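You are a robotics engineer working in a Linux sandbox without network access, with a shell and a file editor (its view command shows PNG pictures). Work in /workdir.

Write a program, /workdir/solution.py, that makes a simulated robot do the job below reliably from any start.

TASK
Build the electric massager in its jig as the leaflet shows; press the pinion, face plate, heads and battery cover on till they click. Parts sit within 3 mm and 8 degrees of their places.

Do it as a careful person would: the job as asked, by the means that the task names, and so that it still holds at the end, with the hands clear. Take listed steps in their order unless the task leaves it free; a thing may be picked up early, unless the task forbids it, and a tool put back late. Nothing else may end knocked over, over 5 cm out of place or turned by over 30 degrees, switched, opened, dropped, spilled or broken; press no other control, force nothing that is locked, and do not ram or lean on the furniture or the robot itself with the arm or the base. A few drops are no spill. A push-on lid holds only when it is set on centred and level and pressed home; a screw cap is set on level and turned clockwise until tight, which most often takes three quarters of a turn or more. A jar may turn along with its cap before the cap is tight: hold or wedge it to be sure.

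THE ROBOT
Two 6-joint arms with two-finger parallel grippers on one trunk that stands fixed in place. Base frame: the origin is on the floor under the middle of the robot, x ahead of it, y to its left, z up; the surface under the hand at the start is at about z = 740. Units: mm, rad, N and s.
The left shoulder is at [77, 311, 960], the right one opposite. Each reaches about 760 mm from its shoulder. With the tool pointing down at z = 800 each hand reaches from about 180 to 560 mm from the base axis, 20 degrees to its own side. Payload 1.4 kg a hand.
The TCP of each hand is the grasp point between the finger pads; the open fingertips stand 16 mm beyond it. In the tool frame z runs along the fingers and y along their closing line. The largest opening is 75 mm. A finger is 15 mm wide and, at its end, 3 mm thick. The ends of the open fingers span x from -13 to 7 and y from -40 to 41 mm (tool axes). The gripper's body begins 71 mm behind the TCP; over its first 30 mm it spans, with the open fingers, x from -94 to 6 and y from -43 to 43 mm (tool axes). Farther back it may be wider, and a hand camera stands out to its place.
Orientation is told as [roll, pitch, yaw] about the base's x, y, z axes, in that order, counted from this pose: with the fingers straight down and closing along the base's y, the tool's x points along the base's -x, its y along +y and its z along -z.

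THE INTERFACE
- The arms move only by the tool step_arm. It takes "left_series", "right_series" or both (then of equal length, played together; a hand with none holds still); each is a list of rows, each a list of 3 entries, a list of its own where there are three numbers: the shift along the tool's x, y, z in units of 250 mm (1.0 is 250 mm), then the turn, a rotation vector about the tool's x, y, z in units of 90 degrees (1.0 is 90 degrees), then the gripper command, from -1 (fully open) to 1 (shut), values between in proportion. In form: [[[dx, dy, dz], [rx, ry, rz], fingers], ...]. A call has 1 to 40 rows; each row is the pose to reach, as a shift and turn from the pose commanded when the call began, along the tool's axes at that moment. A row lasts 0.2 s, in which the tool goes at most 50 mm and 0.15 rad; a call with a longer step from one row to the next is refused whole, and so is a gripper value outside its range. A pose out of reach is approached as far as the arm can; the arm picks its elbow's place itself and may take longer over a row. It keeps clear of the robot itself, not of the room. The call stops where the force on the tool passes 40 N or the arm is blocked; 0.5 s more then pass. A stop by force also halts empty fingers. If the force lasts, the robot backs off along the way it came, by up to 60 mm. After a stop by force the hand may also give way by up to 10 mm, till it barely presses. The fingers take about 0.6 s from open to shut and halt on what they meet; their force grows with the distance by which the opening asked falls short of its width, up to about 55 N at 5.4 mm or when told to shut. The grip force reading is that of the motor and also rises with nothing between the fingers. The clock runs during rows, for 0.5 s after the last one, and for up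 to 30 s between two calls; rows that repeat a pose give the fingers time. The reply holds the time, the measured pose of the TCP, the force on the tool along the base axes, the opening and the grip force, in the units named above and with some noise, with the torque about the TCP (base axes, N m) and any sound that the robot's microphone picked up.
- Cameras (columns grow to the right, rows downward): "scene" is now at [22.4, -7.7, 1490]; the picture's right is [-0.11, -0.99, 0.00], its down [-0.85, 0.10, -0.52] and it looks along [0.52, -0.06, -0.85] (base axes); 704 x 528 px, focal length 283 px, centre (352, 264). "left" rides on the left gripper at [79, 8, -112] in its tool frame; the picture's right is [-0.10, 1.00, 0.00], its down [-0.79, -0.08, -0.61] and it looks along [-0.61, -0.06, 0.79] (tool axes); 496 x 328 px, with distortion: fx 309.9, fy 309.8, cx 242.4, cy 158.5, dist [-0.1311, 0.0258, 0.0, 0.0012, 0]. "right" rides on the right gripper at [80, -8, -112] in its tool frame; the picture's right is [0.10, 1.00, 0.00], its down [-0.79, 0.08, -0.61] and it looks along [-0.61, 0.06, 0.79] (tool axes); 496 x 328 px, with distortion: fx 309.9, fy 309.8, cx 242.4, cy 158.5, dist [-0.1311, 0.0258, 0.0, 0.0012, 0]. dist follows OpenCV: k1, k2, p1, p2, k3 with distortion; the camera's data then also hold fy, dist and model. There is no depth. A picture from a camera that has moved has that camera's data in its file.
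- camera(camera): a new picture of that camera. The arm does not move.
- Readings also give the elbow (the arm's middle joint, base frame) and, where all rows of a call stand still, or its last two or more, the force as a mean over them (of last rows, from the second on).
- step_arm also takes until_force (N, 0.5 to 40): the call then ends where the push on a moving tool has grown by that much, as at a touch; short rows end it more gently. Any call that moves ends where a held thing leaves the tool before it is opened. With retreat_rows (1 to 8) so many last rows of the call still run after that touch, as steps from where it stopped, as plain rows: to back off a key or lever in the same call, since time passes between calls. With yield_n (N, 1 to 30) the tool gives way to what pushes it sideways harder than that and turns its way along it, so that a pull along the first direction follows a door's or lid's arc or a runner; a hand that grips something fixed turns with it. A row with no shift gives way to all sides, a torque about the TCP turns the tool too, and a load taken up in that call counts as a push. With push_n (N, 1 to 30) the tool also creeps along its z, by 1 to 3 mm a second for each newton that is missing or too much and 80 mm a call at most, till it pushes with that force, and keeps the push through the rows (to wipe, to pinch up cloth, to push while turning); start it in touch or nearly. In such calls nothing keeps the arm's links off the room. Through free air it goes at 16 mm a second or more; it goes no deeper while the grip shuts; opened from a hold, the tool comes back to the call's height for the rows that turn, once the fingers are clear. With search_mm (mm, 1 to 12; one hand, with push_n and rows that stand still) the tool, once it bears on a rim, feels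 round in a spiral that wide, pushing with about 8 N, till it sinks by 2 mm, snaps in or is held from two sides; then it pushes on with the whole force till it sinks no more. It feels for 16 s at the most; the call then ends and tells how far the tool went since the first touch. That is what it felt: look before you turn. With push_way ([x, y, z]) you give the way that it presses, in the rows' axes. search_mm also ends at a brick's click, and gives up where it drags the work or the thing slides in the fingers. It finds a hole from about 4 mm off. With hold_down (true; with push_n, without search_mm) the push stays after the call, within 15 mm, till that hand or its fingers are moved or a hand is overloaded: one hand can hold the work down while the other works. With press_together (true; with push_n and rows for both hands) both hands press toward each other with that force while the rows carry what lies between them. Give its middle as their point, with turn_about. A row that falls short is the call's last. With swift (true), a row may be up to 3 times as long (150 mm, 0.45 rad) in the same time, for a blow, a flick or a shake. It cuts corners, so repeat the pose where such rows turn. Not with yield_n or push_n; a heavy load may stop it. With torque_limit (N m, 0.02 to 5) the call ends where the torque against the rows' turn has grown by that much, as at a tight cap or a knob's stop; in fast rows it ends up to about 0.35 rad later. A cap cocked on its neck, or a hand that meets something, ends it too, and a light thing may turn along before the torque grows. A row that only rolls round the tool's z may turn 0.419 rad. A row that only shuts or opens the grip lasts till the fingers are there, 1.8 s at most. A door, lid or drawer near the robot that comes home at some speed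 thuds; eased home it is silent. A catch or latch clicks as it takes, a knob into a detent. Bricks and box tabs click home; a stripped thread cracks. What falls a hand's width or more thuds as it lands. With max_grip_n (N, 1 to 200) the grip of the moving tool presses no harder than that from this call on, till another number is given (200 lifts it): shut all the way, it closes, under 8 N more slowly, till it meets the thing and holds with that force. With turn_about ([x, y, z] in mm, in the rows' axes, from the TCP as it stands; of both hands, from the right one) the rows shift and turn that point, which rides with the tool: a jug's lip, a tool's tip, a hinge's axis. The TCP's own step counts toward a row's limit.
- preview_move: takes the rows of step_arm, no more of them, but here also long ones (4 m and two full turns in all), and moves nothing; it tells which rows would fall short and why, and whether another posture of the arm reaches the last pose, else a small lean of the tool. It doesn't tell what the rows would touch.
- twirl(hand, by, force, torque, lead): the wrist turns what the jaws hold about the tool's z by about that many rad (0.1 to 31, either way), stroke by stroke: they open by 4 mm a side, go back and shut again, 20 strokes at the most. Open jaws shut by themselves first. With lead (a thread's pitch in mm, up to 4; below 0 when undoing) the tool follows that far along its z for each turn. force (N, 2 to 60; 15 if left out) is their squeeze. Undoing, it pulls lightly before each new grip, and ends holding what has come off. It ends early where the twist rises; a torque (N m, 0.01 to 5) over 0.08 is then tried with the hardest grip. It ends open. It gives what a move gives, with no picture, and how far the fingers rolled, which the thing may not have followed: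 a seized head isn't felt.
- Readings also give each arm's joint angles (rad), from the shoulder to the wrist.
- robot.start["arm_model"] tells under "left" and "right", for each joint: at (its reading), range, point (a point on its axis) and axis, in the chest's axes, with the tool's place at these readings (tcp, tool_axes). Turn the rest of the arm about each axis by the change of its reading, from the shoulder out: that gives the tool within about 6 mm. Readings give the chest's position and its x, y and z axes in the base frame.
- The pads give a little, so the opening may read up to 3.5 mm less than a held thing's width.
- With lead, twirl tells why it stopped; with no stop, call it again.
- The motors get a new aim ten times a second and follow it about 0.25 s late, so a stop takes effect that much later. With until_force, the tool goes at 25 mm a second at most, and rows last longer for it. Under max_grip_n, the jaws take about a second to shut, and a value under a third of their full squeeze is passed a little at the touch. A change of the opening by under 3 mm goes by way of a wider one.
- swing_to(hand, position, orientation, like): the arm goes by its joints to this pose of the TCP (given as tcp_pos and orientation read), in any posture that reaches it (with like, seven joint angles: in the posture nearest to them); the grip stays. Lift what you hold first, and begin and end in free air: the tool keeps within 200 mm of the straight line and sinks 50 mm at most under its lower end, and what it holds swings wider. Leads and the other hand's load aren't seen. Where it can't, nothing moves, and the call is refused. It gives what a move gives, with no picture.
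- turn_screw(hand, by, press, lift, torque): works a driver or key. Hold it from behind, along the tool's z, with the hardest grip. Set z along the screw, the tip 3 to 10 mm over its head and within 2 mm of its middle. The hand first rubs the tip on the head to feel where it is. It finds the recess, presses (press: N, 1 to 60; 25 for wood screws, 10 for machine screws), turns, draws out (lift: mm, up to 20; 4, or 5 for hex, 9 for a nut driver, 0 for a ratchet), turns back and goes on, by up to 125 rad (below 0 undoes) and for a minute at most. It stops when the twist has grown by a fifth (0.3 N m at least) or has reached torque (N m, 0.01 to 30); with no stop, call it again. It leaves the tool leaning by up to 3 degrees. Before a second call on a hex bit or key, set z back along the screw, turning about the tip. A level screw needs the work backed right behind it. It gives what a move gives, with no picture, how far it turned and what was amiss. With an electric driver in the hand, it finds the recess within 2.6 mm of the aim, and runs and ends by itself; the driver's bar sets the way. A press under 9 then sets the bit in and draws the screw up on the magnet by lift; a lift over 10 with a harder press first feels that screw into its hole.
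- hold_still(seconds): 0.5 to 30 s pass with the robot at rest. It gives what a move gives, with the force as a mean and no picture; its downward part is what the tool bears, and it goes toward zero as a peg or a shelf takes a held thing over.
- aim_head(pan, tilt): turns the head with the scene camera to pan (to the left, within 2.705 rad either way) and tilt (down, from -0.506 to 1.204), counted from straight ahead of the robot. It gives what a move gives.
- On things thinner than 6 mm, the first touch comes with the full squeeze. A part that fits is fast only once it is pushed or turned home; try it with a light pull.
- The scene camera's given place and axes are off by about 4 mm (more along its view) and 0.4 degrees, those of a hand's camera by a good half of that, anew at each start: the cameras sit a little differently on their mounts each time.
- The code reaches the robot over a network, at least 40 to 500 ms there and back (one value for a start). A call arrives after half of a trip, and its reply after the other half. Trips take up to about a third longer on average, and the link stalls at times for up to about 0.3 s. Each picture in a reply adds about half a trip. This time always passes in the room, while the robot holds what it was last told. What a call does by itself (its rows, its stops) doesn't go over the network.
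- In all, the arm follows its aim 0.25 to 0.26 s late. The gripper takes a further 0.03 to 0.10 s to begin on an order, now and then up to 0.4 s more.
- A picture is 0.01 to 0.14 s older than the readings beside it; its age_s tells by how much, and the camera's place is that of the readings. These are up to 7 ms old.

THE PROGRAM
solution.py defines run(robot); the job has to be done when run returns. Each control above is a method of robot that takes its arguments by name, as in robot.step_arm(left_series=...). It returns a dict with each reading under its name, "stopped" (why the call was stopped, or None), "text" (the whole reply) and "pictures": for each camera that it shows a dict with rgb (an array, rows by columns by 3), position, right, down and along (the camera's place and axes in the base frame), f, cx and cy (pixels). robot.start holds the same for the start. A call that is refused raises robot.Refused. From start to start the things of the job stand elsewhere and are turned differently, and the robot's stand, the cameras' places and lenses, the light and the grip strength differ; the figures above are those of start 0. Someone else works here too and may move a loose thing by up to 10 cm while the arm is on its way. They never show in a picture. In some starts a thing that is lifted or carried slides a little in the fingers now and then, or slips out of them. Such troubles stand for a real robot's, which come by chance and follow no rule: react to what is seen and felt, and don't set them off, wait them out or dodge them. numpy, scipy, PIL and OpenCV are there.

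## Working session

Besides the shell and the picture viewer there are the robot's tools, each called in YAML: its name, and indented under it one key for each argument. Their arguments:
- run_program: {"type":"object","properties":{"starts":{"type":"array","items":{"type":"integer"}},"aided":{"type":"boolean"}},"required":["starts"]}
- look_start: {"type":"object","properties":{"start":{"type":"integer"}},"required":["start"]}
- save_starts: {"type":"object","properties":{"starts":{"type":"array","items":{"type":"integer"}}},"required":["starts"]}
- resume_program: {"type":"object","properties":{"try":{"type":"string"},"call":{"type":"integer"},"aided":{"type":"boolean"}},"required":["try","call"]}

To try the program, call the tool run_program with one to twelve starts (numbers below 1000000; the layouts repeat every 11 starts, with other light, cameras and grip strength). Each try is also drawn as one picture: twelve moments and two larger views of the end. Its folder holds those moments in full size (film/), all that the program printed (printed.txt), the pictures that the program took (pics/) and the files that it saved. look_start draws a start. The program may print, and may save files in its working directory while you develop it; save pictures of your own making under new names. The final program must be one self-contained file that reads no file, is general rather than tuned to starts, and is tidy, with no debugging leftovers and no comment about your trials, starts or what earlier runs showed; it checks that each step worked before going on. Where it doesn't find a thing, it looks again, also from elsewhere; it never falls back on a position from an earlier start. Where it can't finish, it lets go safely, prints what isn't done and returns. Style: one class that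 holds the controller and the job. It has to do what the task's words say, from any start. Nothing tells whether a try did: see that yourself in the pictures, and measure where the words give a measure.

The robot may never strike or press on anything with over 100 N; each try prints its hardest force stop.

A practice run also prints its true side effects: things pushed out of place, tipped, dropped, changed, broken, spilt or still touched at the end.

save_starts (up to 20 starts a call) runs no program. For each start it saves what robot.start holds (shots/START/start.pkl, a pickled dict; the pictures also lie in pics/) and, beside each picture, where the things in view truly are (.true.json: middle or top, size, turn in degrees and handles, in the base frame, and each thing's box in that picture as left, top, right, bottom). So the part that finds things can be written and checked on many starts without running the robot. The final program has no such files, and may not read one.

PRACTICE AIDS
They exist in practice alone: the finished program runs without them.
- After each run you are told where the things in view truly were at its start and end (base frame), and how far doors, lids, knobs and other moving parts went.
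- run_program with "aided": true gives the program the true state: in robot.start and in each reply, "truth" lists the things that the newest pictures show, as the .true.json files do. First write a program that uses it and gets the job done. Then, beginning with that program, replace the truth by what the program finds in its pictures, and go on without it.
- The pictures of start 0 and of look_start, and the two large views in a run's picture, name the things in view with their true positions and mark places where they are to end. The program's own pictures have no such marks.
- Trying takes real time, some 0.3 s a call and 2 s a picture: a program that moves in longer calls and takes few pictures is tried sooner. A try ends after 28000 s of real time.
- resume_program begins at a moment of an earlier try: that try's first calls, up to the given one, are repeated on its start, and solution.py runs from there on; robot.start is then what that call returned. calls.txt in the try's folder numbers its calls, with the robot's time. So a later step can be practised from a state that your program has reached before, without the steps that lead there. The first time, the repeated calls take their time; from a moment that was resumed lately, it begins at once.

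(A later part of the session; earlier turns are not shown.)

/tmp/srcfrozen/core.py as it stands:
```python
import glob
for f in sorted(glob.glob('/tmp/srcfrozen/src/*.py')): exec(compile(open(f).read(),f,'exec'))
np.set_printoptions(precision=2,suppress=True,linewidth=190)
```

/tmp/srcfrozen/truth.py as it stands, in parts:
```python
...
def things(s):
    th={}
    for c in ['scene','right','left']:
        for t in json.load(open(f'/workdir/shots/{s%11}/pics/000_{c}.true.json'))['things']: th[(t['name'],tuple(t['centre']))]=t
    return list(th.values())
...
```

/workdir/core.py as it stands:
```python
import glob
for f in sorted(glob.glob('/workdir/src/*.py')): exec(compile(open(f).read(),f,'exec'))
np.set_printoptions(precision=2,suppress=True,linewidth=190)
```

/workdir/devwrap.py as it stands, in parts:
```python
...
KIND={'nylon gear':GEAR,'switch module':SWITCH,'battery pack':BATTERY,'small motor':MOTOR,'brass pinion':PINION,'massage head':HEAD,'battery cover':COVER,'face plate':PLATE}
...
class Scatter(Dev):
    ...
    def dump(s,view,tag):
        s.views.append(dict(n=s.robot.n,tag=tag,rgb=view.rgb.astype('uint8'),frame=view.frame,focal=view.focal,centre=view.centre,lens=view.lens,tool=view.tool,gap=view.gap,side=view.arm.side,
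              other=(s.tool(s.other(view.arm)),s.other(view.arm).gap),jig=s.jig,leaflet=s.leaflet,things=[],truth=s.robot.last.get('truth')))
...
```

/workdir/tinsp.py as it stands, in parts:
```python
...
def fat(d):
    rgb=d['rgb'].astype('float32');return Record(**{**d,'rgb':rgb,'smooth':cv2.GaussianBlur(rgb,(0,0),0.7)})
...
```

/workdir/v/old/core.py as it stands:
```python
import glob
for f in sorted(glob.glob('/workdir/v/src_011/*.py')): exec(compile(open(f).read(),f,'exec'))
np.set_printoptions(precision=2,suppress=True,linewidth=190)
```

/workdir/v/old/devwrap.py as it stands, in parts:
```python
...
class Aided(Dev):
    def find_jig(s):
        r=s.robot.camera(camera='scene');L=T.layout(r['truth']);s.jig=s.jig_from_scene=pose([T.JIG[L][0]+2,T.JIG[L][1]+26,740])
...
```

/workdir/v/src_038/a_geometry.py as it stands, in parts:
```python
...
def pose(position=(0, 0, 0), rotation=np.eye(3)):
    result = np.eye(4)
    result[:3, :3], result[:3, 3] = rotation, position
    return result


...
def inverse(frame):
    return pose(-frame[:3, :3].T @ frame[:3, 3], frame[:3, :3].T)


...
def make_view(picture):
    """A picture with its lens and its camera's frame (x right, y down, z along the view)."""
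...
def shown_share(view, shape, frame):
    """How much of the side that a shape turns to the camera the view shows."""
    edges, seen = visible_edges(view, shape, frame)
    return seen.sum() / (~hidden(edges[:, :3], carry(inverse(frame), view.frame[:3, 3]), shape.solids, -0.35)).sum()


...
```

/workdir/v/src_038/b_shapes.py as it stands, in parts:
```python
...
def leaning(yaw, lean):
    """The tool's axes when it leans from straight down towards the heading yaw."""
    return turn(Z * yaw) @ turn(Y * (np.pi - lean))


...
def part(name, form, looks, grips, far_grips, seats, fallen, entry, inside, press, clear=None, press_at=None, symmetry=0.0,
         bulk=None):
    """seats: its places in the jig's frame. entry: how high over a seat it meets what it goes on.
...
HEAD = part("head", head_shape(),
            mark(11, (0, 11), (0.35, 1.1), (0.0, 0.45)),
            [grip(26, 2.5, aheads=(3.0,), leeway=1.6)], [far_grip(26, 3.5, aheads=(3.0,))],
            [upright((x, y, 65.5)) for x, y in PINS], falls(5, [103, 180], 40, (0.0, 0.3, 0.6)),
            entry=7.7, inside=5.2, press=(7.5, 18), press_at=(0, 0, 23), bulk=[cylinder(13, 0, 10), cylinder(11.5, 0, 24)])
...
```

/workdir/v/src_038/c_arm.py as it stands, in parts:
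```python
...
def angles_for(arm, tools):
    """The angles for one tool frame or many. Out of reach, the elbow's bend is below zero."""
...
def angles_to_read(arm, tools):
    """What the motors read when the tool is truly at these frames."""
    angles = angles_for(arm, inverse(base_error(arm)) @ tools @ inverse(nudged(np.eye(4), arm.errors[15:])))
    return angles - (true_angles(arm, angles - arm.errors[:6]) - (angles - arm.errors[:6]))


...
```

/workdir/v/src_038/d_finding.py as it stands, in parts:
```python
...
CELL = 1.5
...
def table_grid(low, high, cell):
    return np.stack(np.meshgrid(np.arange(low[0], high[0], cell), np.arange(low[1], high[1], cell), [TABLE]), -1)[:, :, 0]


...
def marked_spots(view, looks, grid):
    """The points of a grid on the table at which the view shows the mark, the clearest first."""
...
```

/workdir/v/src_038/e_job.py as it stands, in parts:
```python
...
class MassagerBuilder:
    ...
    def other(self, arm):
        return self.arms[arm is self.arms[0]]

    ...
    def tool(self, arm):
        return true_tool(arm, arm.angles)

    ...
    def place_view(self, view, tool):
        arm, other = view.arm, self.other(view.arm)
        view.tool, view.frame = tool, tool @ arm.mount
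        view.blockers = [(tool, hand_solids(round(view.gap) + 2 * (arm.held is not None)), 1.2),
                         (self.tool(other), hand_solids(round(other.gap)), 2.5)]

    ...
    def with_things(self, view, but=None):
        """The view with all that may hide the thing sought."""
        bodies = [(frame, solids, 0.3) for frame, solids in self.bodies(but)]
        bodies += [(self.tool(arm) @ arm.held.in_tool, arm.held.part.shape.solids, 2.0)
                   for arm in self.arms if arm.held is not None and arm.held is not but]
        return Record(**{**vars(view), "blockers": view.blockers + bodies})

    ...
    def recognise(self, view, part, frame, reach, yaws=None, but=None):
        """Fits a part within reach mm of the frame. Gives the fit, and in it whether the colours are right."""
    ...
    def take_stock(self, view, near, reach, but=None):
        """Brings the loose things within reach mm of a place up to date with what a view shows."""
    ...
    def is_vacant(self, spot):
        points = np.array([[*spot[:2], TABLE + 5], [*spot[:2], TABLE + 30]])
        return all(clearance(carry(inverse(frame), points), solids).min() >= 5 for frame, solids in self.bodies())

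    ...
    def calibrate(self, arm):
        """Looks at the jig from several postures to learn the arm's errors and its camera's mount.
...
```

```bash
cd /workdir && cat src/d_finding.py && cat runs/038_start125/pics/054_right.json && sed -n 1,80p devwrap.py
```

```text
# ---------------------------------------------------------------- finding things on the table

CELL = 1.5
WASHED_OUT = 243


def likeness(colours, looks):
    """How well the colours suit the mark, from 0 to 1."""
    logs = np.log(colours + 8)
    result = np.clip((colours.max(-1) - looks.bright) / 20 + 0.5, 0, 1)
    for channel, (low, high) in ((0, looks.red), (2, looks.blue)):
        tint = logs[..., channel] - logs[..., 1]
        low = np.where(looks.pale & (colours[..., channel] > WASHED_OUT), -0.06, low)
        result = result * np.clip(np.minimum(tint - low, high - tint) / 0.08 + 0.5, 0, 1)
    return result


def table_grid(low, high, cell):
    return np.stack(np.meshgrid(np.arange(low[0], high[0], cell), np.arange(low[1], high[1], cell), [TABLE]), -1)[:, :, 0]


def rim_score(colours, radius):
    """How much of a circle of this radius (cells) round each cell is an edge."""
    slopes = [cv2.Scharr(colours, -1, *order) / 32 for order in ((1, 0), (0, 1))]
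    score = np.zeros(colours.shape[:2], np.float32)
    for angle in np.arange(10) * np.pi / 10:
        cos, sin = float(np.cos(angle)), float(np.sin(angle))
        across, along = (cv2.transform(cv2.multiply(slope, slope), np.full((1, 3), 1 / 3))
                         for slope in (cos * slopes[0] + sin * slopes[1], cos * slopes[1] - sin * slopes[0]))
        edge = np.sqrt(across / (across + 4 * along + 60))
        for way in (-radius, radius):
            score += cv2.warpAffine(edge, np.array([[1, 0, way * cos], [0, 1, way * sin]]), edge.shape[::-1]) / 20
    return score


def marked_spots(view, looks, grid):
    """The points of a grid on the table at which the view shows the mark, the clearest first."""
    cell = grid[0, 1, 0] - grid[0, 0, 0]
    pixels = project(view, grid + Z * looks.height)
    colours = colours_at(view.smooth, pixels)
    steps = np.arange(-(looks.radii[1] // cell), looks.radii[1] // cell + 1) * cell
    out = np.hypot(steps, steps[:, None])
    kernel = np.float32((out >= looks.radii[0]) & (out <= looks.radii[1]))
    shown = in_picture(view, pixels, 2)
    score = cv2.filter2D(np.float32(likeness(colours, looks) * shown), -1, kernel / kernel.sum())
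    good = shown & (score > looks.share)
    if looks.rim and good.any():
        score = np.minimum(score, 0.75) / 0.75 * rim_score(colours, looks.rim / cell)
        good &= score > 0.45
    score = cv2.GaussianBlur(score, (0, 0), 0.7 if looks.rim else 0.2 * looks.radii[1] / cell + 0.3)
    good &= score >= cv2.dilate(score, np.ones((2 * int(max(8, 0.7 * looks.radii[1]) / cell) + 1,) * 2))
    return grid[good][np.argsort(-score[good])]


def odd_spots(view, part, grid):
    """The points over a grid on the table at which the view shows something of the part's size, the clearest first."""
    points = grid + Z * min(part.radius, part.height / 2, 12)
    colours = 60 * np.log(colours_at(view.smooth, project(view, points)) + 25)
    free = cv2.erode(np.float32(unblocked(view, points.reshape(-1, 3)).reshape(points.shape[:2])), np.ones((5, 5)))
    dx, dy = (cv2.Scharr(colours, -1, *order) / 32 for order in ((1, 0), (0, 1)))
    products = np.stack([(dx * dx).mean(-1), (dy * dy).mean(-1), (dx * dy).mean(-1)], -1)
    products *= (free / (products[..., 0] + products[..., 1] + 12))[..., None]
    size = 0.7 * max(part.radius, part.height / 2) / (grid[0, 1, 0] - grid[0, 0, 0])
    xx, yy, xy = np.moveaxis(cv2.GaussianBlur(products, (0, 0), size), -1, 0)
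    score = (xx + yy) / 2 - np.hypot((xx - yy) / 2, xy)
    good = (score > 0.025) & (score >= cv2.dilate(score, np.ones((2 * int(size) + 1,) * 2)))
    return points[good][np.argsort(-score[good])]


def colours_on(view, part, frame, points):
    """The colours of those of a part's points that the view shows."""
    points = points[~hidden(points, carry(inverse(frame), view.frame[:3, 3]), part.shape.solids, -1.0)]
    points = carry(frame, points)
    return colours_at(view.smooth, project(view, points))[unblocked(view, points)]


def badge_seen(view, part, frame):
    """1 if a part at this frame shows its badge, -1 if it should and doesn't, else 0."""
    to_eye = unit(view.frame[:3, 3] - frame[:3, 3])
    colours = [colours_on(view, part, frame, samples[:, :3]) for samples in part.mark.badge or ()]
    if not colours or min(map(len, colours)) < 4 or to_eye @ frame[:3, 2] < 0.2:
        return 0
    badge, round_it = (np.median(np.log((rgb[:, :2].mean(1) + 8) / (rgb[:, 2] + 8))) for rgb in colours)
    return 1 if badge > round_it + 0.08 or (part.mark.pale and np.median(colours[1][:, 2]) > WASHED_OUT) else -1


def shows_mark(view, part, frame):
    """Whether a standing part at this frame has its colours."""
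    looks = part.mark
    points = carry(frame, np.vstack([ring(radius, looks.height)[:, :3] for radius in np.linspace(*looks.radii, 5)[1:]]))
    colours = colours_at(view.smooth, project(view, points))[unblocked(view, points)]
    badge = badge_seen(view, part, frame)
    return badge > 0 if badge else len(colours) < 8 or likeness(colours, looks).mean() > 0.6 * looks.share


def on_sight_line(view, frame, height, point):
    """The frame shifted along the table till the view shows its point of this height where it shows that point."""
    eye, own = view.frame[:3, 3], carry(frame, Z * height)
    return pose(eye + (point - eye) * (own[2] - eye[2]) / (point[2] - eye[2]) - own) @ frame


def onto_table(view, part, frame):
    """The frame of a part at rest on the table that looks most like this one in the view."""
    return on_sight_line(view, settled(part, frame), part.height / 2, carry(frame, Z * part.height / 2))


def strangeness(view, points, spot, size):
    """How unlike the table round a thing of this size at the spot the view shows the points, from 0 to 1."""
    def tints(points):
        return np.log(colours_at(view.smooth, project(view, points)) + 15) @ [[1, 0, 0], [-1, -1, 0.25], [0, 1, 0]]

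    around = table_grid(spot[:2] - 2 * size - 80, spot[:2] + 2 * size + 80, 2.0).reshape(-1, 3)
    around = around[np.linalg.norm(np.cross(around - spot, unit(spot - view.frame[:3, 3])), axis=1) > 1.8 * size]
    distances, _ = KDTree(tints(around[unblocked(view, around)]).reshape(-1, 3)).query(tints(points), [6])
    return np.clip(distances[:, 0] / 0.05 - 0.7, 0, 1)


def dropped_at(view, part, spot, unexpected):
    """The best fit of a part whose middle is near the spot, standing or in any way in which it may have fallen.
    Its outline, the patch that differs from the table and its colours all count, and whether the frame is unexpected."""
    eye, size = view.frame[:3, 3], max(part.radius, part.height / 2)
    steps = np.linspace(-2, 2, 49) * size
    screen = spot + np.array(list(itertools.product(steps, steps))) @ view.frame[:3, :2].T
    screen = screen[unblocked(view, screen)]
    strange = strangeness(view, screen, spot, size)
    coloured = likeness(colours_at(view.smooth, project(view, screen)), part.fallen.looks or part.mark)
    if strange @ coloured < 25:
        return Record(frame=pose(spot), match=0.0, count=0)

    def bonus(frame):
        under = hidden(carry(inverse(frame), 1.5 * screen - 0.5 * eye), carry(inverse(frame), eye), part.shape.solids, -0.3)
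        overlap = strange[under].sum() / (1 + under.sum() + strange[~under].sum())
        return (0.8 * overlap + 0.4 * coloured[under].sum() / (1 + under.sum()) + 0.12 * badge_seen(view, part, frame)
                - 0.1 * unexpected(frame) - 0.6)

    frames = [resting(part, spot, heading, tilt, spin) for tilt in part.fallen.tilts if tilt < 3
              for spin in part.fallen.spins for heading in np.arange(0, 6.2, 0.22)]
    frames += [resting(part, spot, heading, tilt, 0.0) for tilt in (0, *part.fallen.tilts) if not 0 < tilt < 3
               for heading in np.arange(0, part.shape.period + 0.01, 0.15)]
    frames = [on_sight_line(view, frame, part.height / 2, spot) for frame in frames]
    pixels, trust = size * view.focal[0] / np.linalg.norm(spot - eye), trust_of(8, 8, 2, 3, 3, 8)
    coarse = brightened(view, min(1.0, 16 / pixels))
    found = locate(part.shape, coarse, frames, min(pixels + 4, 19), trust, count=12, bonus=bonus)
    frame = onto_table(view, part, found.frame)
    found.frame = locate(part.shape, view, spun(frame, tooth_turns(part.shape)), 3, trust).frame
    return found


def jig_in_scene(view):
    """The jig's frame as a picture of the head's camera shows it, or None."""
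    best = Record(match=0.3, frame=None)
    for spot in marked_spots(view, CUP_MARK, table_grid((200, -700), (850, 700), 3.0))[:3]:
        found = locate(JIG, view, spun(pose(spot), YAWS), 9, trust_of(8, 8, 4, 0.5, 0.5, 5))
        best = max(best, found, key=lambda found: found.match)
    if best.frame is None:
        return None
    return on_sight_line(view, upright(Z * TABLE, yaw_of(best.frame)), 35, carry(best.frame, Z * 35))


def leaflet_in_scene(view, jig):
    """The standing leaflet as a list of one frame with solids; empty if the picture shows none."""
    grid = table_grid(jig[:2, 3] - [0, 600], jig[:2, 3] + 600, 3.0)
    paper = mark(0, None, (-0.1, 0.25), (-0.35, 0.15), 0.7 * np.percentile(view.smooth.max(-1), 99))
    white = likeness(colours_at(view.smooth, project(view, grid)), paper) > 0.5
    white = cv2.morphologyEx(np.uint8(white), cv2.MORPH_CLOSE, np.ones((5, 5)))
    _, labels, stats, _ = cv2.connectedComponentsWithStats(white)
    for label in 1 + np.flatnonzero(stats[1:, cv2.CC_STAT_AREA] > 5000):
        card = labels == label
        front = grid[card.any(1), :][np.arange(card.any(1).sum()), card.argmax(1)[card.any(1)]]
        lines = [(start, turn(Z * yaw) @ X) for start in front[::8] for yaw in np.radians(np.arange(-30, 31, 1.5))]
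        start, back = max(lines, key=lambda line: (np.abs((front - line[0]) @ line[1]) < 5).sum())
        frame = upright(start, np.arctan2(back[1], back[0]))
        local = carry(inverse(frame), front)
        ends = np.percentile(local[np.abs(local[:, 0]) < 7, 1], [0, 100])
        if 250 < ends[1] - ends[0] < 550 and 100 < (start - jig[:3, 3]) @ back < 450:
            corners = [(x, y, z) for x, z in ((-4, 0), (60, 290), (180, 290), (180, 0)) for y in ends + [-8, 8]]
            return [(frame, [hull(np.array(corners))])]
    return []
{"position": [174.2, -448.0, 1005.4], "right": [-0.2047, 0.9782, -0.0372], "down": [0.7838, 0.1865, 0.5922], "along": [0.5862, 0.0921, -0.8049], "f": 309.9, "cx": 242.4, "cy": 158.5, "fy": 309.8, "dist": [-0.1311, 0.0258, 0.0, 0.0012, 0], "model": "radial", "age_s": 0.045}import re,core,pickle,time,os,traceback,sys
from core import *
import truth as T
KIND={'nylon gear':GEAR,'switch module':SWITCH,'battery pack':BATTERY,'small motor':MOTOR,'brass pinion':PINION,'massage head':HEAD,'battery cover':COVER,'face plate':PLATE}
class Recorder:
    def __init__(s,robot):
        s.robot=robot;s.start=robot.start;s.Refused=robot.Refused;s.f=open('rec.pkl','wb');s.n=0;pickle.dump(('start',{},robot.start),s.f)
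    def __getattr__(s,name):
        def call(**kw):
            r=getattr(s.robot,name)(**kw);s.n+=1;s.last=r;pickle.dump((name,kw,r),s.f);s.f.flush();return r
        return call
def records(folder):
    with open(folder+'/rec.pkl','rb') as f:
        while True:
            try: yield pickle.load(f)
            except EOFError: return
class Done(Exception): pass
class Replay:
    def __init__(s,folder):
        s.it=records(folder);s.start=next(s.it)[2];s.n=0;s.Refused=RuntimeError
    def __getattr__(s,name):
        def call(**kw):
            try: n,k,r=next(s.it)
            except StopIteration: raise Done('end of record')
            s.n+=1
            if n!=name or k.get('camera')!=kw.get('camera'): raise Done(f'diverged at {s.n}: {name} vs {n}')
            return r
        return call
def fmt(w):
    if isinstance(w,np.ndarray) and w.shape==(6,): w=np.r_[w[:3],np.degrees(w[3:])]
    if isinstance(w,(np.ndarray,list,tuple)): return '['+' '.join(fmt(x) for x in (w.tolist() if isinstance(w,np.ndarray) else w))+']'
    if isinstance(w,(float,np.floating)): return f'{w:.2f}' if abs(w)<1 else f'{w:.1f}'
    return str(w)
def overlay(view,items,scale=3,size=420,pad=25):
    im=cv2.resize(view.rgb.astype(np.uint8)[...,::-1],None,fx=scale,fy=scale,interpolation=cv2.INTER_CUBIC);allp=[]
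    for form,frame in items:
        e,seen=visible_edges(view,form,frame)
        allp.append(project(view,carry(frame,e[:,:3])));e=e[seen]
        if not len(e): continue
        px,al,ac=edges_in_picture(view,e,frame)
        off,w=nearest_edges(edge_profiles(view,px,al,ac,e[:,9],3),1.0)
        for p,o,ww in zip(px,off,w):
            col=(0,255,0) if abs(o)<0.6 and ww>0.3 else (0,0,255) if ww>0.3 else (255,128,0)
            cv2.circle(im,tuple(np.round(((p+.5)*scale-.5)*16).astype(int)),14,col,-1,cv2.LINE_AA,4)
    if pad is not None:
        p=allp[0];a=np.maximum((p.min(0)-pad)*scale,0).astype(int);b=np.maximum((p.max(0)+pad)*scale,a+9).astype(int)
        if a[0]<im.shape[1]-5 and a[1]<im.shape[0]-5: im=im[a[1]:b[1],a[0]:b[0]]
    if view.rgb.shape[0]==328: im=im[::-1,::-1]
    k=size/max(im.shape[:2]);return cv2.resize(im,None,fx=k,fy=k,interpolation=cv2.INTER_AREA if k<1 else cv2.INTER_CUBIC)
class Dev(MassagerBuilder):
    out='.'
    def trace(s,*words,text=False,views=None,found=None,form=None,when=True):
        if not when: return
        if words[0]=='RECOVER':
            a=words[1];words=('RECOVER',a.held.part.name,a.gap,a.held.width,s.tool(a)[:3,3])
        extra=''
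        if text: extra=' | '+' / '.join(l for l in s.reply['text'].split('\n') if not re.match(r'(left|right)_[a-z_ ]+:|time_s|chest|head pan|(left|right) joints allow',l))
        with open(s.out+'/trace.txt','a') as f: print(f"{s.robot.n:3d} t{s.reply['time_s']:.0f}",*map(fmt,words),extra,file=f)
        if views:
            os.makedirs(s.out+'/ov',exist_ok=True)
            for k,v in enumerate(views): cv2.imwrite(f'{s.out}/ov/{s.robot.n:03d}_{k}.jpg',overlay(v,[(form,found.frame)]+([(JIG,s.jig)] if form is not JIG else [])))
def go(robot,cls=Dev):
    t0=time.time();c0=time.process_time();r=Recorder(robot)
    try: cls(r).build()
    except Exception: print(traceback.format_exc()[-900:])
    print('calls',r.n,'real %.0f cpu %.0f'%(time.time()-t0,time.process_time()-c0))
class SyncTest(Dev):
    def build(s):
        for arm in s.arms:
            s.park(arm);s.trace('parked',((arm.aim-arm.angles)*1000).tolist())
            for k in range(2):
                # a false belief about the aim, as after a stop
                arm.aim=arm.aim+np.array([0.01,-0.015,0.02,0.01,0,0.02]);arm.aim_known=False;arm.parked=False
                s.travel(arm,pose(arm.base+[330,0,-100],leaning(0.2,0.4)));s.trace('there',((arm.aim-arm.angles)*1000).tolist())
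                s.park(arm);s.trace('parked',((arm.aim-arm.angles)*1000).tolist())
        print(open('trace.txt').read())
class Dropper(Dev):
    """drops each of the kinds once from the top of its climb"""
    done=()
    kinds=()
```

```bash
cd /workdir && cat > tpics.py <<'EOF'
"""replays calibration + search of a built run from its pictures: python3 tpics.py RUN START LASTPIC"""
import sys,json,glob,os,pickle
from devwrap import *
def load(path):
    p=json.load(open(path[:-4]+'.json'));p['rgb']=cv2.imread(path)[...,::-1].copy();return p
class Mock:
    Refused=RuntimeError
    def __init__(s,run,start,last):
        s.start=pickle.load(open(f'shots/{start}/start.pkl','rb'));s.n=0
        s.files=[f for f in sorted(glob.glob(run+'/pics/*.png')) if 0<int(os.path.basename(f)[:3])<=last]
    def camera(s,camera):
        f=s.files.pop(0);assert camera in f,(camera,f);s.n=int(os.path.basename(f)[:3]);s.cur=f
        return {'pictures':{camera:load(f)}}
class B(Dev):
    out='/tmp'
    def trace(s,*w,when=True,**k):
        if when and w[0] not in('HEARD','SWINGING'): print(s.robot.n,*map(fmt,w))
    def go(s,arm,goal,gap):
        arm.gap=gap;o=s.other(arm);outward=np.sign(o.base[1])
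        o.angles=angles_to_read(o,pose(o.base + [215, 150 * outward, -50], leaning(0.3 * outward, 0.2)))
    def park(s,arm): pass
    def look(s,arm):
        view=make_view(s.robot.camera(camera=arm.side)['pictures'][arm.side])
        arm.angles=view.angles=angles_for(arm,view.frame@inverse(arm.given_mount));view.arm,view.gap=arm,arm.gap
        s.place_view(view,s.tool(arm));return view
def setup(run,start,last):
    b=B(Mock(run,start,last));b.find_jig()
    for a in b.arms: b.calibrate(a)
    return b
def views(b):
    while b.robot.files:
        arm=b.arms['right' in b.robot.files[0]];b.go(arm,None,75.0);yield b.look(arm)
EOF
cat > t40.py <<'EOF'
from tpics import *
b=setup('runs/038_start125',125,140)
P=np.array([360,-630,740.])
for v in views(b):
    seen=b.with_things(v)
    sh=shown_share(seen,HEAD.shape,pose(P))
    if sh>0.2:
        grid=table_grid(P[:2]-60,P[:2]+60,CELL);sp=marked_spots(v,HEAD.mark,grid)
        print('##',b.robot.n,'share %.2f dist %.0f'%(sh,np.linalg.norm(P-v.frame[:3,3])),sp[:,:2].tolist())
        for s in sp:
            f=b.recognise(v,HEAD,pose(s),4,(0.0,));print('   ',round(f.match,2),f.marked,f.count,f.frame[:3,3].round(1),b.is_vacant(s))
    b.take_stock(v,v.frame[:3,3],450)
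print([(t.part.name,t.frame[:2,3].round().tolist(),round(t.match,2)) for t in b.things])
EOF
time python3 t40.py
```

```text
26 new head [579.0 -347.9] 0.60 False []
26 new head [382.8 -192.5] 0.69 False []
26 new head [440.4 -161.1] 0.63 False []
26 new pinion [353.2 -240.4] 0.60 False []
26 new gear [297.8 -251.4] 0.73 False []
26 new pinion [351.5 -241.0] 0.77 True []
26 new gear [524.6 -152.8] 0.82 False []
26 calibrated 6 [0.17 0.32 0.13 -0.56 0.26 0.74 0.12 0.19 0.04] [-4.1 1.5 2.7] [-0.82 2.7 2.8 0.03 0.00 -0.02] [437.0 -284.2 740.0] -0.80
45 calibrated 6 [-0.85 0.61 1.2 -1.5 -2.0 4.9 -0.75 0.56 0.43] [0.92 -2.7 6.8] [-2.9 1.2 2.8 0.02 0.00 -0.01] [439.3 -284.9 740.0] -0.32
48 new face plate [516.3 -546.8] 0.66 False []
51 new battery [353.4 -22.0] 0.66 False []
51 new gear [453.1 129.3] 0.73 False []
## 54 share 1.00 dist 373 [[352.5, -628.5]]
    0.43 True 191 [ 355.  -631.2  741.4] True
57 new gear [541.7 36.6] 0.65 False []
57 new switch [680.3 -43.6] 0.59 False []
57 new motor [665.9 42.2] 0.50 False []
60 new battery cover [549.1 -664.2] 0.83 False []
## 66 share 1.00 dist 317 [[357.0, -634.5]]
    0.41 True 196 [ 357.3 -636.   740.6] True
78 sight motor 0.18 0.48 152 [-8.5 -2.4 -1.6 -0.00 -0.01 0.01]
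78 new switch [670.8 -51.4] 0.68 True []
## 106 share 0.42 dist 321 [[361.5, -639.0]]
    0.35 True 127 [ 357.3 -639.7  737.9] True
118 new motor [668.8 41.2] 0.55 False []
## 126 share 0.78 dist 695 [[351.0, -634.5]]
    0.62 True 117 [ 350.5 -635.8  741.6] True
131 new motor [655.4 40.1] 0.48 True []
[('head', [585.0, -345.0], 0.67), ('head', [378.0, -194.0], 0.69), ('head', [435.0, -163.0], 0.67), ('pinion', [349.0, -244.0], 0.77), ('gear', [296.0, -254.0], 0.74), ('gear', [528.0, -151.0], 0.82), ('face plate', [522.0, -549.0], 0.77), ('battery', [351.0, -24.0], 0.77), ('gear', [447.0, 126.0], 0.73), ('gear', [540.0, 33.0], 0.77), ('switch', [676.0, -47.0], 0.68), ('battery cover', [543.0, -665.0], 0.83), ('motor', [660.0, 37.0], 0.48)]
real	0m40.665s
user	0m41.292s
sys	0m1.831s
```

```bash
cd /workdir && cat tstock.py; sed -n '/^def locate/,$p' src/a_geometry.py; sed -n '/^def edge_profiles/,/^def locate/p' src/a_geometry.py
```

```text
from tinsp import *
class B(MassagerBuilder):
    def __init__(s): s.things=[];s.arms=[];s.on_table=[];s.dropped=set();s.log=[]
    def trace(s,*w,**k):
        if w[0]=='new' and len(w)>5 and w[5]: s.log.append(' '.join(map(fmt,w)))
for f in sorted(glob.glob(sys.argv[1]))[int(sys.argv[2])::2]:
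    b=B();t0=time.process_time();n=int(f.split('start')[-1][:-4]);done=None
    for it in pickle.load(open(f,'rb')):
        if it['kind']!='stock': continue
        b.jig,b.leaflet=it['jig'],it['leaflet'];b.take_stock(fat(it['view']),it['near'],it['reach'])
        if all(len(b.loose(p))>=len(p.seats) for p in LEAFLET_ORDER): done=it['n'];break
    truth=[(KIND[t['name']],np.array(t['centre'][:2])) for t in T.things(n) if t['name'] in KIND]
    ghosts=[(t.part.name,fmt(t.frame[:2,3]),fmt(t.match)) for t in b.things if not any(p is t.part and np.linalg.norm(c-t.frame[:2,3])<25 for p,c in truth)]
    missing=[(p.name,fmt(c)) for p,c in truth if not any(p is t.part and np.linalg.norm(c-t.frame[:2,3])<25 for t in b.things)]
    print(f[5:-4],done,'cpu %.0f'%(time.process_time()-t0),'ghosts',ghosts,'missing',missing,'unsure',[(t.part.name,fmt(t.match)) for t in b.things if t.match<=0.6],b.log,flush=True)
def locate(shape, view, frames, reach, trust, slack=1.0, count=4, bonus=lambda frame: 0.0):
    """The best fit of a shape within reach px of where one of the frames puts it."""
    starts = [(score + bonus(start), start) for frame in frames for score, start in best_shifts(view, shape, frame, reach, 3)]
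    starts.sort(key=lambda start: -start[0])
    best = Record(frame=frames[0], match=0.0, count=0)
    for score, start in starts[:count]:
        if score > 0.85 * starts[0][0] or best.match < 0.4:
            if slack > 1:
                start = fit(shape, [view], start, start, trust, (5, 4, 3, 3, 2.5, 2)).frame
            found = fit(shape, [view], start, start, trust)
            found.match += bonus(found.frame)
            best = max(best, found, key=lambda found: found.match)
    return best
def edge_profiles(view, pixels, along, across, tone, reach):
    """How sharply the colour changes across each sample, every STRIDE px within the reach.
    A change counts for more in the dark."""
    steps = np.arange(-round(reach / STRIDE) - 1, round(reach / STRIDE) + 2) * STRIDE
    track = pixels[:, None] + steps[None, :, None] * across[:, None]
    colour = sum(colours_at(view.smooth, track + side * along[:, None]) for side in (-1, 0, 1)) / 3
    slope = (colour[:, :-2] - colour[:, 2:]) / (2 * STRIDE)
    strength = np.sqrt((slope ** 2).mean(-1) * np.clip(80 / (colour.mean((1, 2)) + 4), 1, 6)[:, None])
    return strength * np.where(slope.mean(-1) * tone[:, None] < 0, 0.15, 1.0)


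def nearest_edges(profiles, spread):
    """For each profile the offset (px) of its best edge, near ones preferred, and its weight."""
    middle = (profiles.shape[1] - 1) // 2
    inner = profiles[:, 1:-1]
    peak = (inner >= profiles[:, :-2]) & (inner > profiles[:, 2:])
    offsets = (np.arange(1, profiles.shape[1] - 1) - middle) * STRIDE
    merit = peak * np.sqrt(inner) * np.exp(-0.5 * (offsets / spread) ** 2)
    best = merit.argmax(1)
    rows = np.arange(len(best))
    before, top, after = (profiles[rows, best + k] for k in range(3))
    shift = 0.5 * (before - after) / np.minimum(before - 2 * top + after, -1e-6)
    weight = (merit[rows, best] > 0) * top ** 2 / (top ** 2 + 36.0)
    return offsets[best] + np.clip(shift, -1, 1) * STRIDE, weight


def edge_rates(view, edges, frame, across):
    """How far each sample moves across its edge (px) for a step of the frame."""
    points = carry(frame, edges[:, :3])
    pixels = project(view, points)
    push = np.stack([((project(view, points + 0.01 * axis) - pixels) * across).sum(1) for axis in np.eye(3)], 1) * 100
    return np.hstack([push, np.cross(points - frame[:3, 3], push)])


def fit(shape, views, frame, prior, trust, spreads=(2.5, 1.8, 1.2, 0.9, 0.7, 0.7)):
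    """Moves the frame till the shape's edges lie on those of the views.

    With no shape, each view has its own. trust is the information matrix of the prior frame.
    Gives the frame, the share of the edges that were found, their number and their information.
    """
    shown = []
    for view in views:
        edges, seen = visible_edges(view, shape or view.shape, frame)
        if seen.sum() >= 4:
            shown.append((view, edges[seen]))
    if not shown:
        return Record(frame=frame, match=0.0, count=0, information=np.zeros((6, 6)))
    for spread in spreads:
        rates, offsets, weights = [], [], []
        for view, edges in shown:
            pixels, along, across = edges_in_picture(view, edges, frame)
            offset, weight = nearest_edges(edge_profiles(view, pixels, along, across, edges[:, 9], 2 * spread + 1), spread)
            rates.append(edge_rates(view, edges, frame, across))
            offsets.append(offset)
            weights.append(weight)
        rates, offsets, weights = np.vstack(rates), np.concatenate(offsets), np.concatenate(weights)
        step, pull = np.zeros(6), trust @ difference(prior, frame)
        for _ in range(4):
            agree = weights / (1 + ((offsets - rates @ step) / (0.7 * spread)) ** 2) ** 2
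            information = rates.T @ (rates * agree[:, None])
            step = np.linalg.solve(information + trust, rates.T @ (agree * offsets) + pull)
        frame = nudged(frame, step)
    left = offsets - rates @ step
    return Record(frame=frame, match=float(np.mean(weights * np.exp(-0.5 * (left / 0.7) ** 2))),
                  count=len(left), information=information)


def best_shifts(view, shape, frame, reach, count):
    """The frames, shifted across the view by up to reach px, at which the edges match best."""
    edges, seen = visible_edges(view, shape, frame)
    if seen.sum() < 4:
        return []
    edges = edges[seen][::max(1, seen.sum() // 250)]
    pixels, _, across = edges_in_picture(view, edges, frame)
    steps = np.arange(-round(reach), round(reach) + 1.0)
    shifts = np.stack(np.meshgrid(steps, steps), -1)
    track = pixels[:, None] + shifts.reshape(1, -1, 2)
    slope = colours_at(view.smooth, track - 0.7 * across[:, None]) - colours_at(view.smooth, track + 0.7 * across[:, None])
    strength = (slope ** 2).mean(-1) * np.where(slope.mean(-1) * edges[:, 9:] < 0, 0.02, 1.0)
    score = np.sqrt(strength / (strength + 300.0)).mean(0).reshape(shifts.shape[:2]).astype(np.float32)
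    peaks = score >= cv2.dilate(score, np.ones((3, 3)))
    order = np.argsort(-score[peaks])[:count]
    depth = (carry(frame, edges[:, :3].mean(0)) - view.frame[:3, 3]) @ view.frame[:3, 2]
    return [(float(value), pose(view.frame[:3, :2] @ (shift / view.focal * depth)) @ frame)
            for value, shift in zip(score[peaks][order], shifts[peaks][order])]


def trust_of(*deviations):
    """An information matrix from three deviations in mm and three in degrees."""
    return np.diag(1 / (np.array(deviations, float) * np.repeat([1, np.pi / 180], 3)) ** 2)


def locate(shape, view, frames, reach, trust, slack=1.0, count=4, bonus=lambda frame: 0.0):
```

```bash
cd /workdir && ls dump | wc -l; ls dump | tr '\n' ' ' | fold -w 200; cat tinsp.py | head -20; cat dumpv.py
```

```text
36
032_start68.pkl 032_start75.pkl 032_start77.pkl 032_start78.pkl 032_start79.pkl 032_start80.pkl 032_start81.pkl 032_start82.pkl 032_start83.pkl 032_start84.pkl 032_start85.pkl 032_start86.pkl 033_star
t87.pkl 033_start88.pkl 033_start89.pkl 033_start90.pkl 033_start91.pkl 033_start92.pkl 033_start93.pkl 033_start94.pkl 033_start95.pkl 033_start96.pkl 033_start97.pkl 033_start98.pkl 034_start100.pkl
 034_start101.pkl 034_start102.pkl 034_start103.pkl 034_start104.pkl 034_start105.pkl 034_start106.pkl 034_start2000.pkl 034_start2001.pkl 034_start2002.pkl 034_start2003.pkl 034_start99.pkl from devwrap import *
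import glob
PARTS={p.name:p for p in LEAFLET_ORDER}
def fat(d):
    rgb=d['rgb'].astype('float32');return Record(**{**d,'rgb':rgb,'smooth':cv2.GaussianBlur(rgb,(0,0),0.7)})
if __name__=='__main__':
  for f in sorted(glob.glob(sys.argv[1])):
    for it in pickle.load(open(f,'rb')):
        if it['kind']=='inspect' and it['part'] in('switch','battery'):
            part=PARTS[it['part']];v=fat(it['view']);seat=it['frame'];T=trust_of(2,2,3,2,2,5)
            a=locate(part.shape,v,[seat],14,T)
            b=max([locate(part.shape,v,[fr],14,T) for fr in perched(part,seat)],key=lambda x:x.match)
            print(f[5:-4].replace('start',''),it['n'],part.name[:3],fmt(difference(a.frame,seat)),fmt(a.match),'|',fmt(difference(b.frame,seat)),fmt(b.match))
"""replay a run, keeping the views of take_stock (prepare phase) and inspect: python3 dumpv.py RUN"""
import sys,os,shutil
from devwrap import *
run=sys.argv[1];n=int(run.split('start')[-1]);items=[]
def slim(v): return dict(rgb=v.rgb.astype('uint8'),frame=v.frame,focal=v.focal,centre=v.centre,lens=v.lens,blockers=v.blockers)
class R(Askew if 2000<=n<3000 else Dev):
    ready=False;pending=None
    def trace(s,*w,views=None,**k):
        if w[0]=='found': s.ready=True
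        if w[0]=='rests at': items.append(dict(kind='inspect',n=s.robot.n,view=slim(views[0]),part=s.pending[0],frame=s.pending[1]))
    def inspect(s,arm,thing):
        s.pending=thing.part.name,thing.frame;super().inspect(arm,thing)
    def take_stock(s,view,near,reach,but=None):
        if not s.ready: items.append(dict(kind='stock',n=s.robot.n,view=slim(view),near=near,reach=reach,jig=s.jig,leaflet=s.leaflet))
        super().take_stock(view,near,reach,but)
try: R(Replay(run)).build()
except Done as e: print(run,e)
pickle.dump(items,open('dump/'+os.path.basename(run)+'.pkl','wb'))
```

```bash
cd /workdir && cat > t41.py <<'EOF'
"""statistics of examine candidates"""
from tinsp import *
rows=[]
class B(MassagerBuilder):
    def __init__(s): s.things=[];s.arms=[];s.on_table=[];s.dropped=set()
    def examine(s,view,part,spot):
        if s.is_vacant(spot):
            yaws=np.arange(0,part.symmetry,0.2) if part.symmetry else (0.0,)
            f=s.recognise(view,part,pose(spot),8 if part.symmetry==np.pi else 4,yaws)
            g=s.recognise(view,part,pose(spot),4,None) if part is HEAD else f
            share=shown_share(s.with_things(view),part.shape,f.frame)
            d=[(np.linalg.norm(c-f.frame[:2,3]),p) for p,c in s.truth]
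            near=min(d,key=lambda x:x[0])
            rows.append((s.n,s.k,part.name,f.match,g.match,f.marked,share,near[0],near[1].name,np.linalg.norm(spot-view.frame[:3,3]),spot[:2]))
        super().examine(view,part,spot)
for f in sorted(glob.glob('dump/*.pkl'))[int(sys.argv[1])::2]:
    b=B();b.n=n=int(f.split('start')[-1][:-4])
    if n>=1000: continue
    b.truth=[(KIND[t['name']],np.array(t['centre'][:2])) for t in T.things(n) if t['name'] in KIND]
    for it in pickle.load(open(f,'rb')):
        if it['kind']!='stock': continue
        b.k=it['n'];b.jig,b.leaflet=it['jig'],it['leaflet'];b.take_stock(fat(it['view']),it['near'],it['reach'])
pickle.dump(rows,open(f'v/rows{sys.argv[1]}.pkl','wb'))
EOF
(OMP_NUM_THREADS=1 python3 t41.py 0 & OMP_NUM_THREADS=1 python3 t41.py 1; wait); cat > t42.py <<'EOF'
import pickle,numpy as np,collections
R=pickle.load(open('v/rows0.pkl','rb'))+pickle.load(open('v/rows1.pkl','rb'))
edges=[0,.25,.3,.35,.4,.45,.5,.55,.6,1.01]
print(edges)
for name in sorted({r[2] for r in R}):
    for col in ((3,4) if name=='head' else (3,)):
        ok=[r for r in R if r[2]==name and r[5] and r[6]>=0.55]
        tp=[r[col] for r in ok if r[7]<22 and r[8]==name];fp=[r[col] for r in ok if not(r[7]<22 and r[8]==name)]
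        print(name,col,'TP',np.histogram(tp,edges)[0],'FP',np.histogram(fp,edges)[0],'unmarked TP',sum(r[2]==name and not r[5] and r[6]>=.55 and r[7]<22 and r[8]==name for r in R))
EOF
python3 t42.py
```

```text
[0, 0.25, 0.3, 0.35, 0.4, 0.45, 0.5, 0.55, 0.6, 1.01]
battery 3 TP [ 0  0  1  1  1  1  2  5 29] FP [0 0 0 0 0 0 0 0 0] unmarked TP 6
battery cover 3 TP [ 0  0  0  1  0  0  0  0 31] FP [11 12 17 10  2  3  0  0  0] unmarked TP 3
face plate 3 TP [ 0  0  0  0  0  0  0  2 30] FP [33  0  0  0  0  0  0  0  0] unmarked TP 0
gear 3 TP [  0   0   1   0   0   0   1   3 129] FP [92 50 31 12  5  2  0  0  0] unmarked TP 0
head 3 TP [ 1  4  1  3  8 10 16 31 96] FP [0 0 0 0 0 0 0 0 3] unmarked TP 0
head 4 TP [  0   2   3   4   0   5   3  20 133] FP [0 0 0 0 0 0 0 0 3] unmarked TP 0
motor 3 TP [ 0  0  0  1  5  3  7  7 27] FP [53 34 16  4  0  0  0  0  0] unmarked TP 13
pinion 3 TP [ 0  0  0  0  0  3  0  2 33] FP [217 127  44  12   4   0   0   0   1] unmarked TP 0
switch 3 TP [ 0  0  0  0  0  0  0  2 27] FP [33 74 77 31 18  9  1  1  3] unmarked TP 0
```

```bash
cd /workdir && for f in runs/0[1-3]*/trace.txt; do n=${f##*start}; n=${n%%/*}; if [ $n -lt 1000 ] && grep -q "slipped out" $f; then echo "== $f"; grep -B3 -A1 "slipped out" $f | cut -c1-230; fi; done | head -150
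```

```text
== runs/017_start42/trace.txt
362 t858 gripped 54.7 57.9 
363 t866 HEARD thud 
363 t866 INCOMPLETE stopped in row 40 (right hand): the held thing left the tool; the commanded pose is now the measured one 0.00  | heard: thud / stopped in row 40 (right hand): the held thing left the tool; the commanded pose is
363 t866 SETBACK the battery cover slipped out 
363 t866 RECOVER battery cover 0.00 54.7 [499.3 0.64 896.0] 
== runs/017_start43/trace.txt
 53 t163 grasp miss [0.93 0.87 1.2 -0.17 -0.40 0.06] 
 54 t164 gripped 22.4 53.9 
 55 t167 INCOMPLETE stopped in row 12 (left hand): the held thing left the tool; the commanded pose is now the measured one 0.00  | stopped in row 12 (left hand): the held thing left the tool; the commanded pose is now the measure
 55 t167 SETBACK the motor slipped out 
 55 t167 RECOVER motor 0.00 22.4 [344.7 232.6 906.8] 
== runs/019_start9/trace.txt
122 t360 grasp miss [0.20 -1.5 -0.62 0.27 -0.03 0.12] 
123 t362 gripped 22.3 57.6 
124 t364 INCOMPLETE stopped in row 9 (left hand): the held thing left the tool; the commanded pose is now the measured one 0.00  | stopped in row 9 (left hand): the held thing left the tool; the commanded pose is now the measured 
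124 t364 SETBACK the motor slipped out 
124 t364 RECOVER motor 0.00 22.3 [478.7 296.5 888.3] 
== runs/020_start48/trace.txt
 51 t159 grasp miss [-0.01 -0.04 -0.20 -0.16 -0.12 0.02] 
 52 t161 gripped 22.3 60.4 
 53 t164 INCOMPLETE stopped in row 11 (left hand): the held thing left the tool; the commanded pose is now the measured one 0.00  | stopped in row 11 (left hand): the held thing left the tool; the commanded pose is now the measure
 53 t164 SETBACK the motor slipped out 
 53 t164 RECOVER motor 0.00 22.3 [603.6 18.9 916.3] 
== runs/020_start51/trace.txt
 56 t151 grasp miss [1.3 -0.99 -0.27 0.03 -0.25 -0.38] 
 57 t153 gripped 22.6 59.5 
 58 t156 INCOMPLETE stopped in row 11 (right hand): the held thing left the tool; the commanded pose is now the measured one 0.00  | stopped in row 11 (right hand): the held thing left the tool; the commanded pose is now the measu
 58 t156 SETBACK the motor slipped out 
 58 t156 RECOVER motor 0.00 22.6 [435.6 21.6 896.9] 
== runs/022_start54/trace.txt
 95 t266 gripped 13.2 54.4 
 96 t269 LIFTED 13.2 
 98 t273 INCOMPLETE stopped in row 2 (left hand): the held thing left the tool; the commanded pose is now the measured one 0.00  | stopped in row 2 (left hand): the held thing left the tool; the commanded pose is now the measured 
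 98 t273 SETBACK the pinion slipped out 
 98 t273 RECOVER pinion 0.00 13.2 [539.9 346.7 761.5] 
== runs/023_start55/trace.txt
 79 t207 grasp miss [0.73 -0.80 0.64 0.25 -0.08 -0.03] 
 80 t208 gripped 10.1 54.7 
 81 t211 INCOMPLETE stopped in row 12 (left hand): the held thing left the tool; the commanded pose is now the measured one 0.00  | stopped in row 12 (left hand): the held thing left the tool; the commanded pose is now the measure
 81 t211 SETBACK the pinion slipped out 
 81 t211 RECOVER pinion 0.00 10.1 [628.4 223.0 880.5] 
== runs/032_start68/trace.txt
353 t890 grasp miss [-0.60 -0.37 -0.42 0.10 -0.17 -0.45] 
354 t892 gripped 52.8 58.1 
355 t895 INCOMPLETE stopped in row 11 (right hand): the held thing left the tool; the commanded pose is now the measured one 0.00  | stopped in row 11 (right hand): the held thing left the tool; the commanded pose is now the measu
355 t895 SETBACK the battery cover slipped out 
355 t895 RECOVER battery cover 0.00 52.8 [510.6 -205.6 887.7] 
== runs/035_start113/trace.txt
 50 t146 gripped 22.2 53.2 
 51 t150 HEARD thud 
 51 t150 INCOMPLETE stopped in row 13 (left hand): the held thing left the tool; the commanded pose is now the measured one 0.00  | heard: thud / stopped in row 13 (left hand): the held thing left the tool; the commanded pose is n
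 51 t150 SETBACK the motor slipped out 
 51 t150 RECOVER motor 0.00 22.2 [447.7 132.9 903.8] 
== runs/036_start119/trace.txt
301 t710 gripped 54.8 58.7 
302 t715 HEARD thud 
302 t715 INCOMPLETE stopped in row 23 (right hand): the held thing left the tool; the commanded pose is now the measured one 0.00  | heard: thud / stopped in row 23 (right hand): the held thing left the tool; the commanded pose is
302 t715 SETBACK the battery cover slipped out 
302 t715 RECOVER battery cover 0.00 54.8 [516.7 -148.2 898.5] 
== runs/036_start123/trace.txt
 67 t200 grasp miss [1.2 -0.06 -0.67 -0.11 -0.00 0.33] 
 68 t202 gripped 22.3 58.3 
 69 t204 INCOMPLETE stopped in row 9 (left hand): the held thing left the tool; the commanded pose is now the measured one 0.00  | stopped in row 9 (left hand): the held thing left the tool; the commanded pose is now the measured 
 69 t204 SETBACK the motor slipped out 
 69 t204 RECOVER motor 0.00 22.3 [529.0 218.8 880.3] 
```

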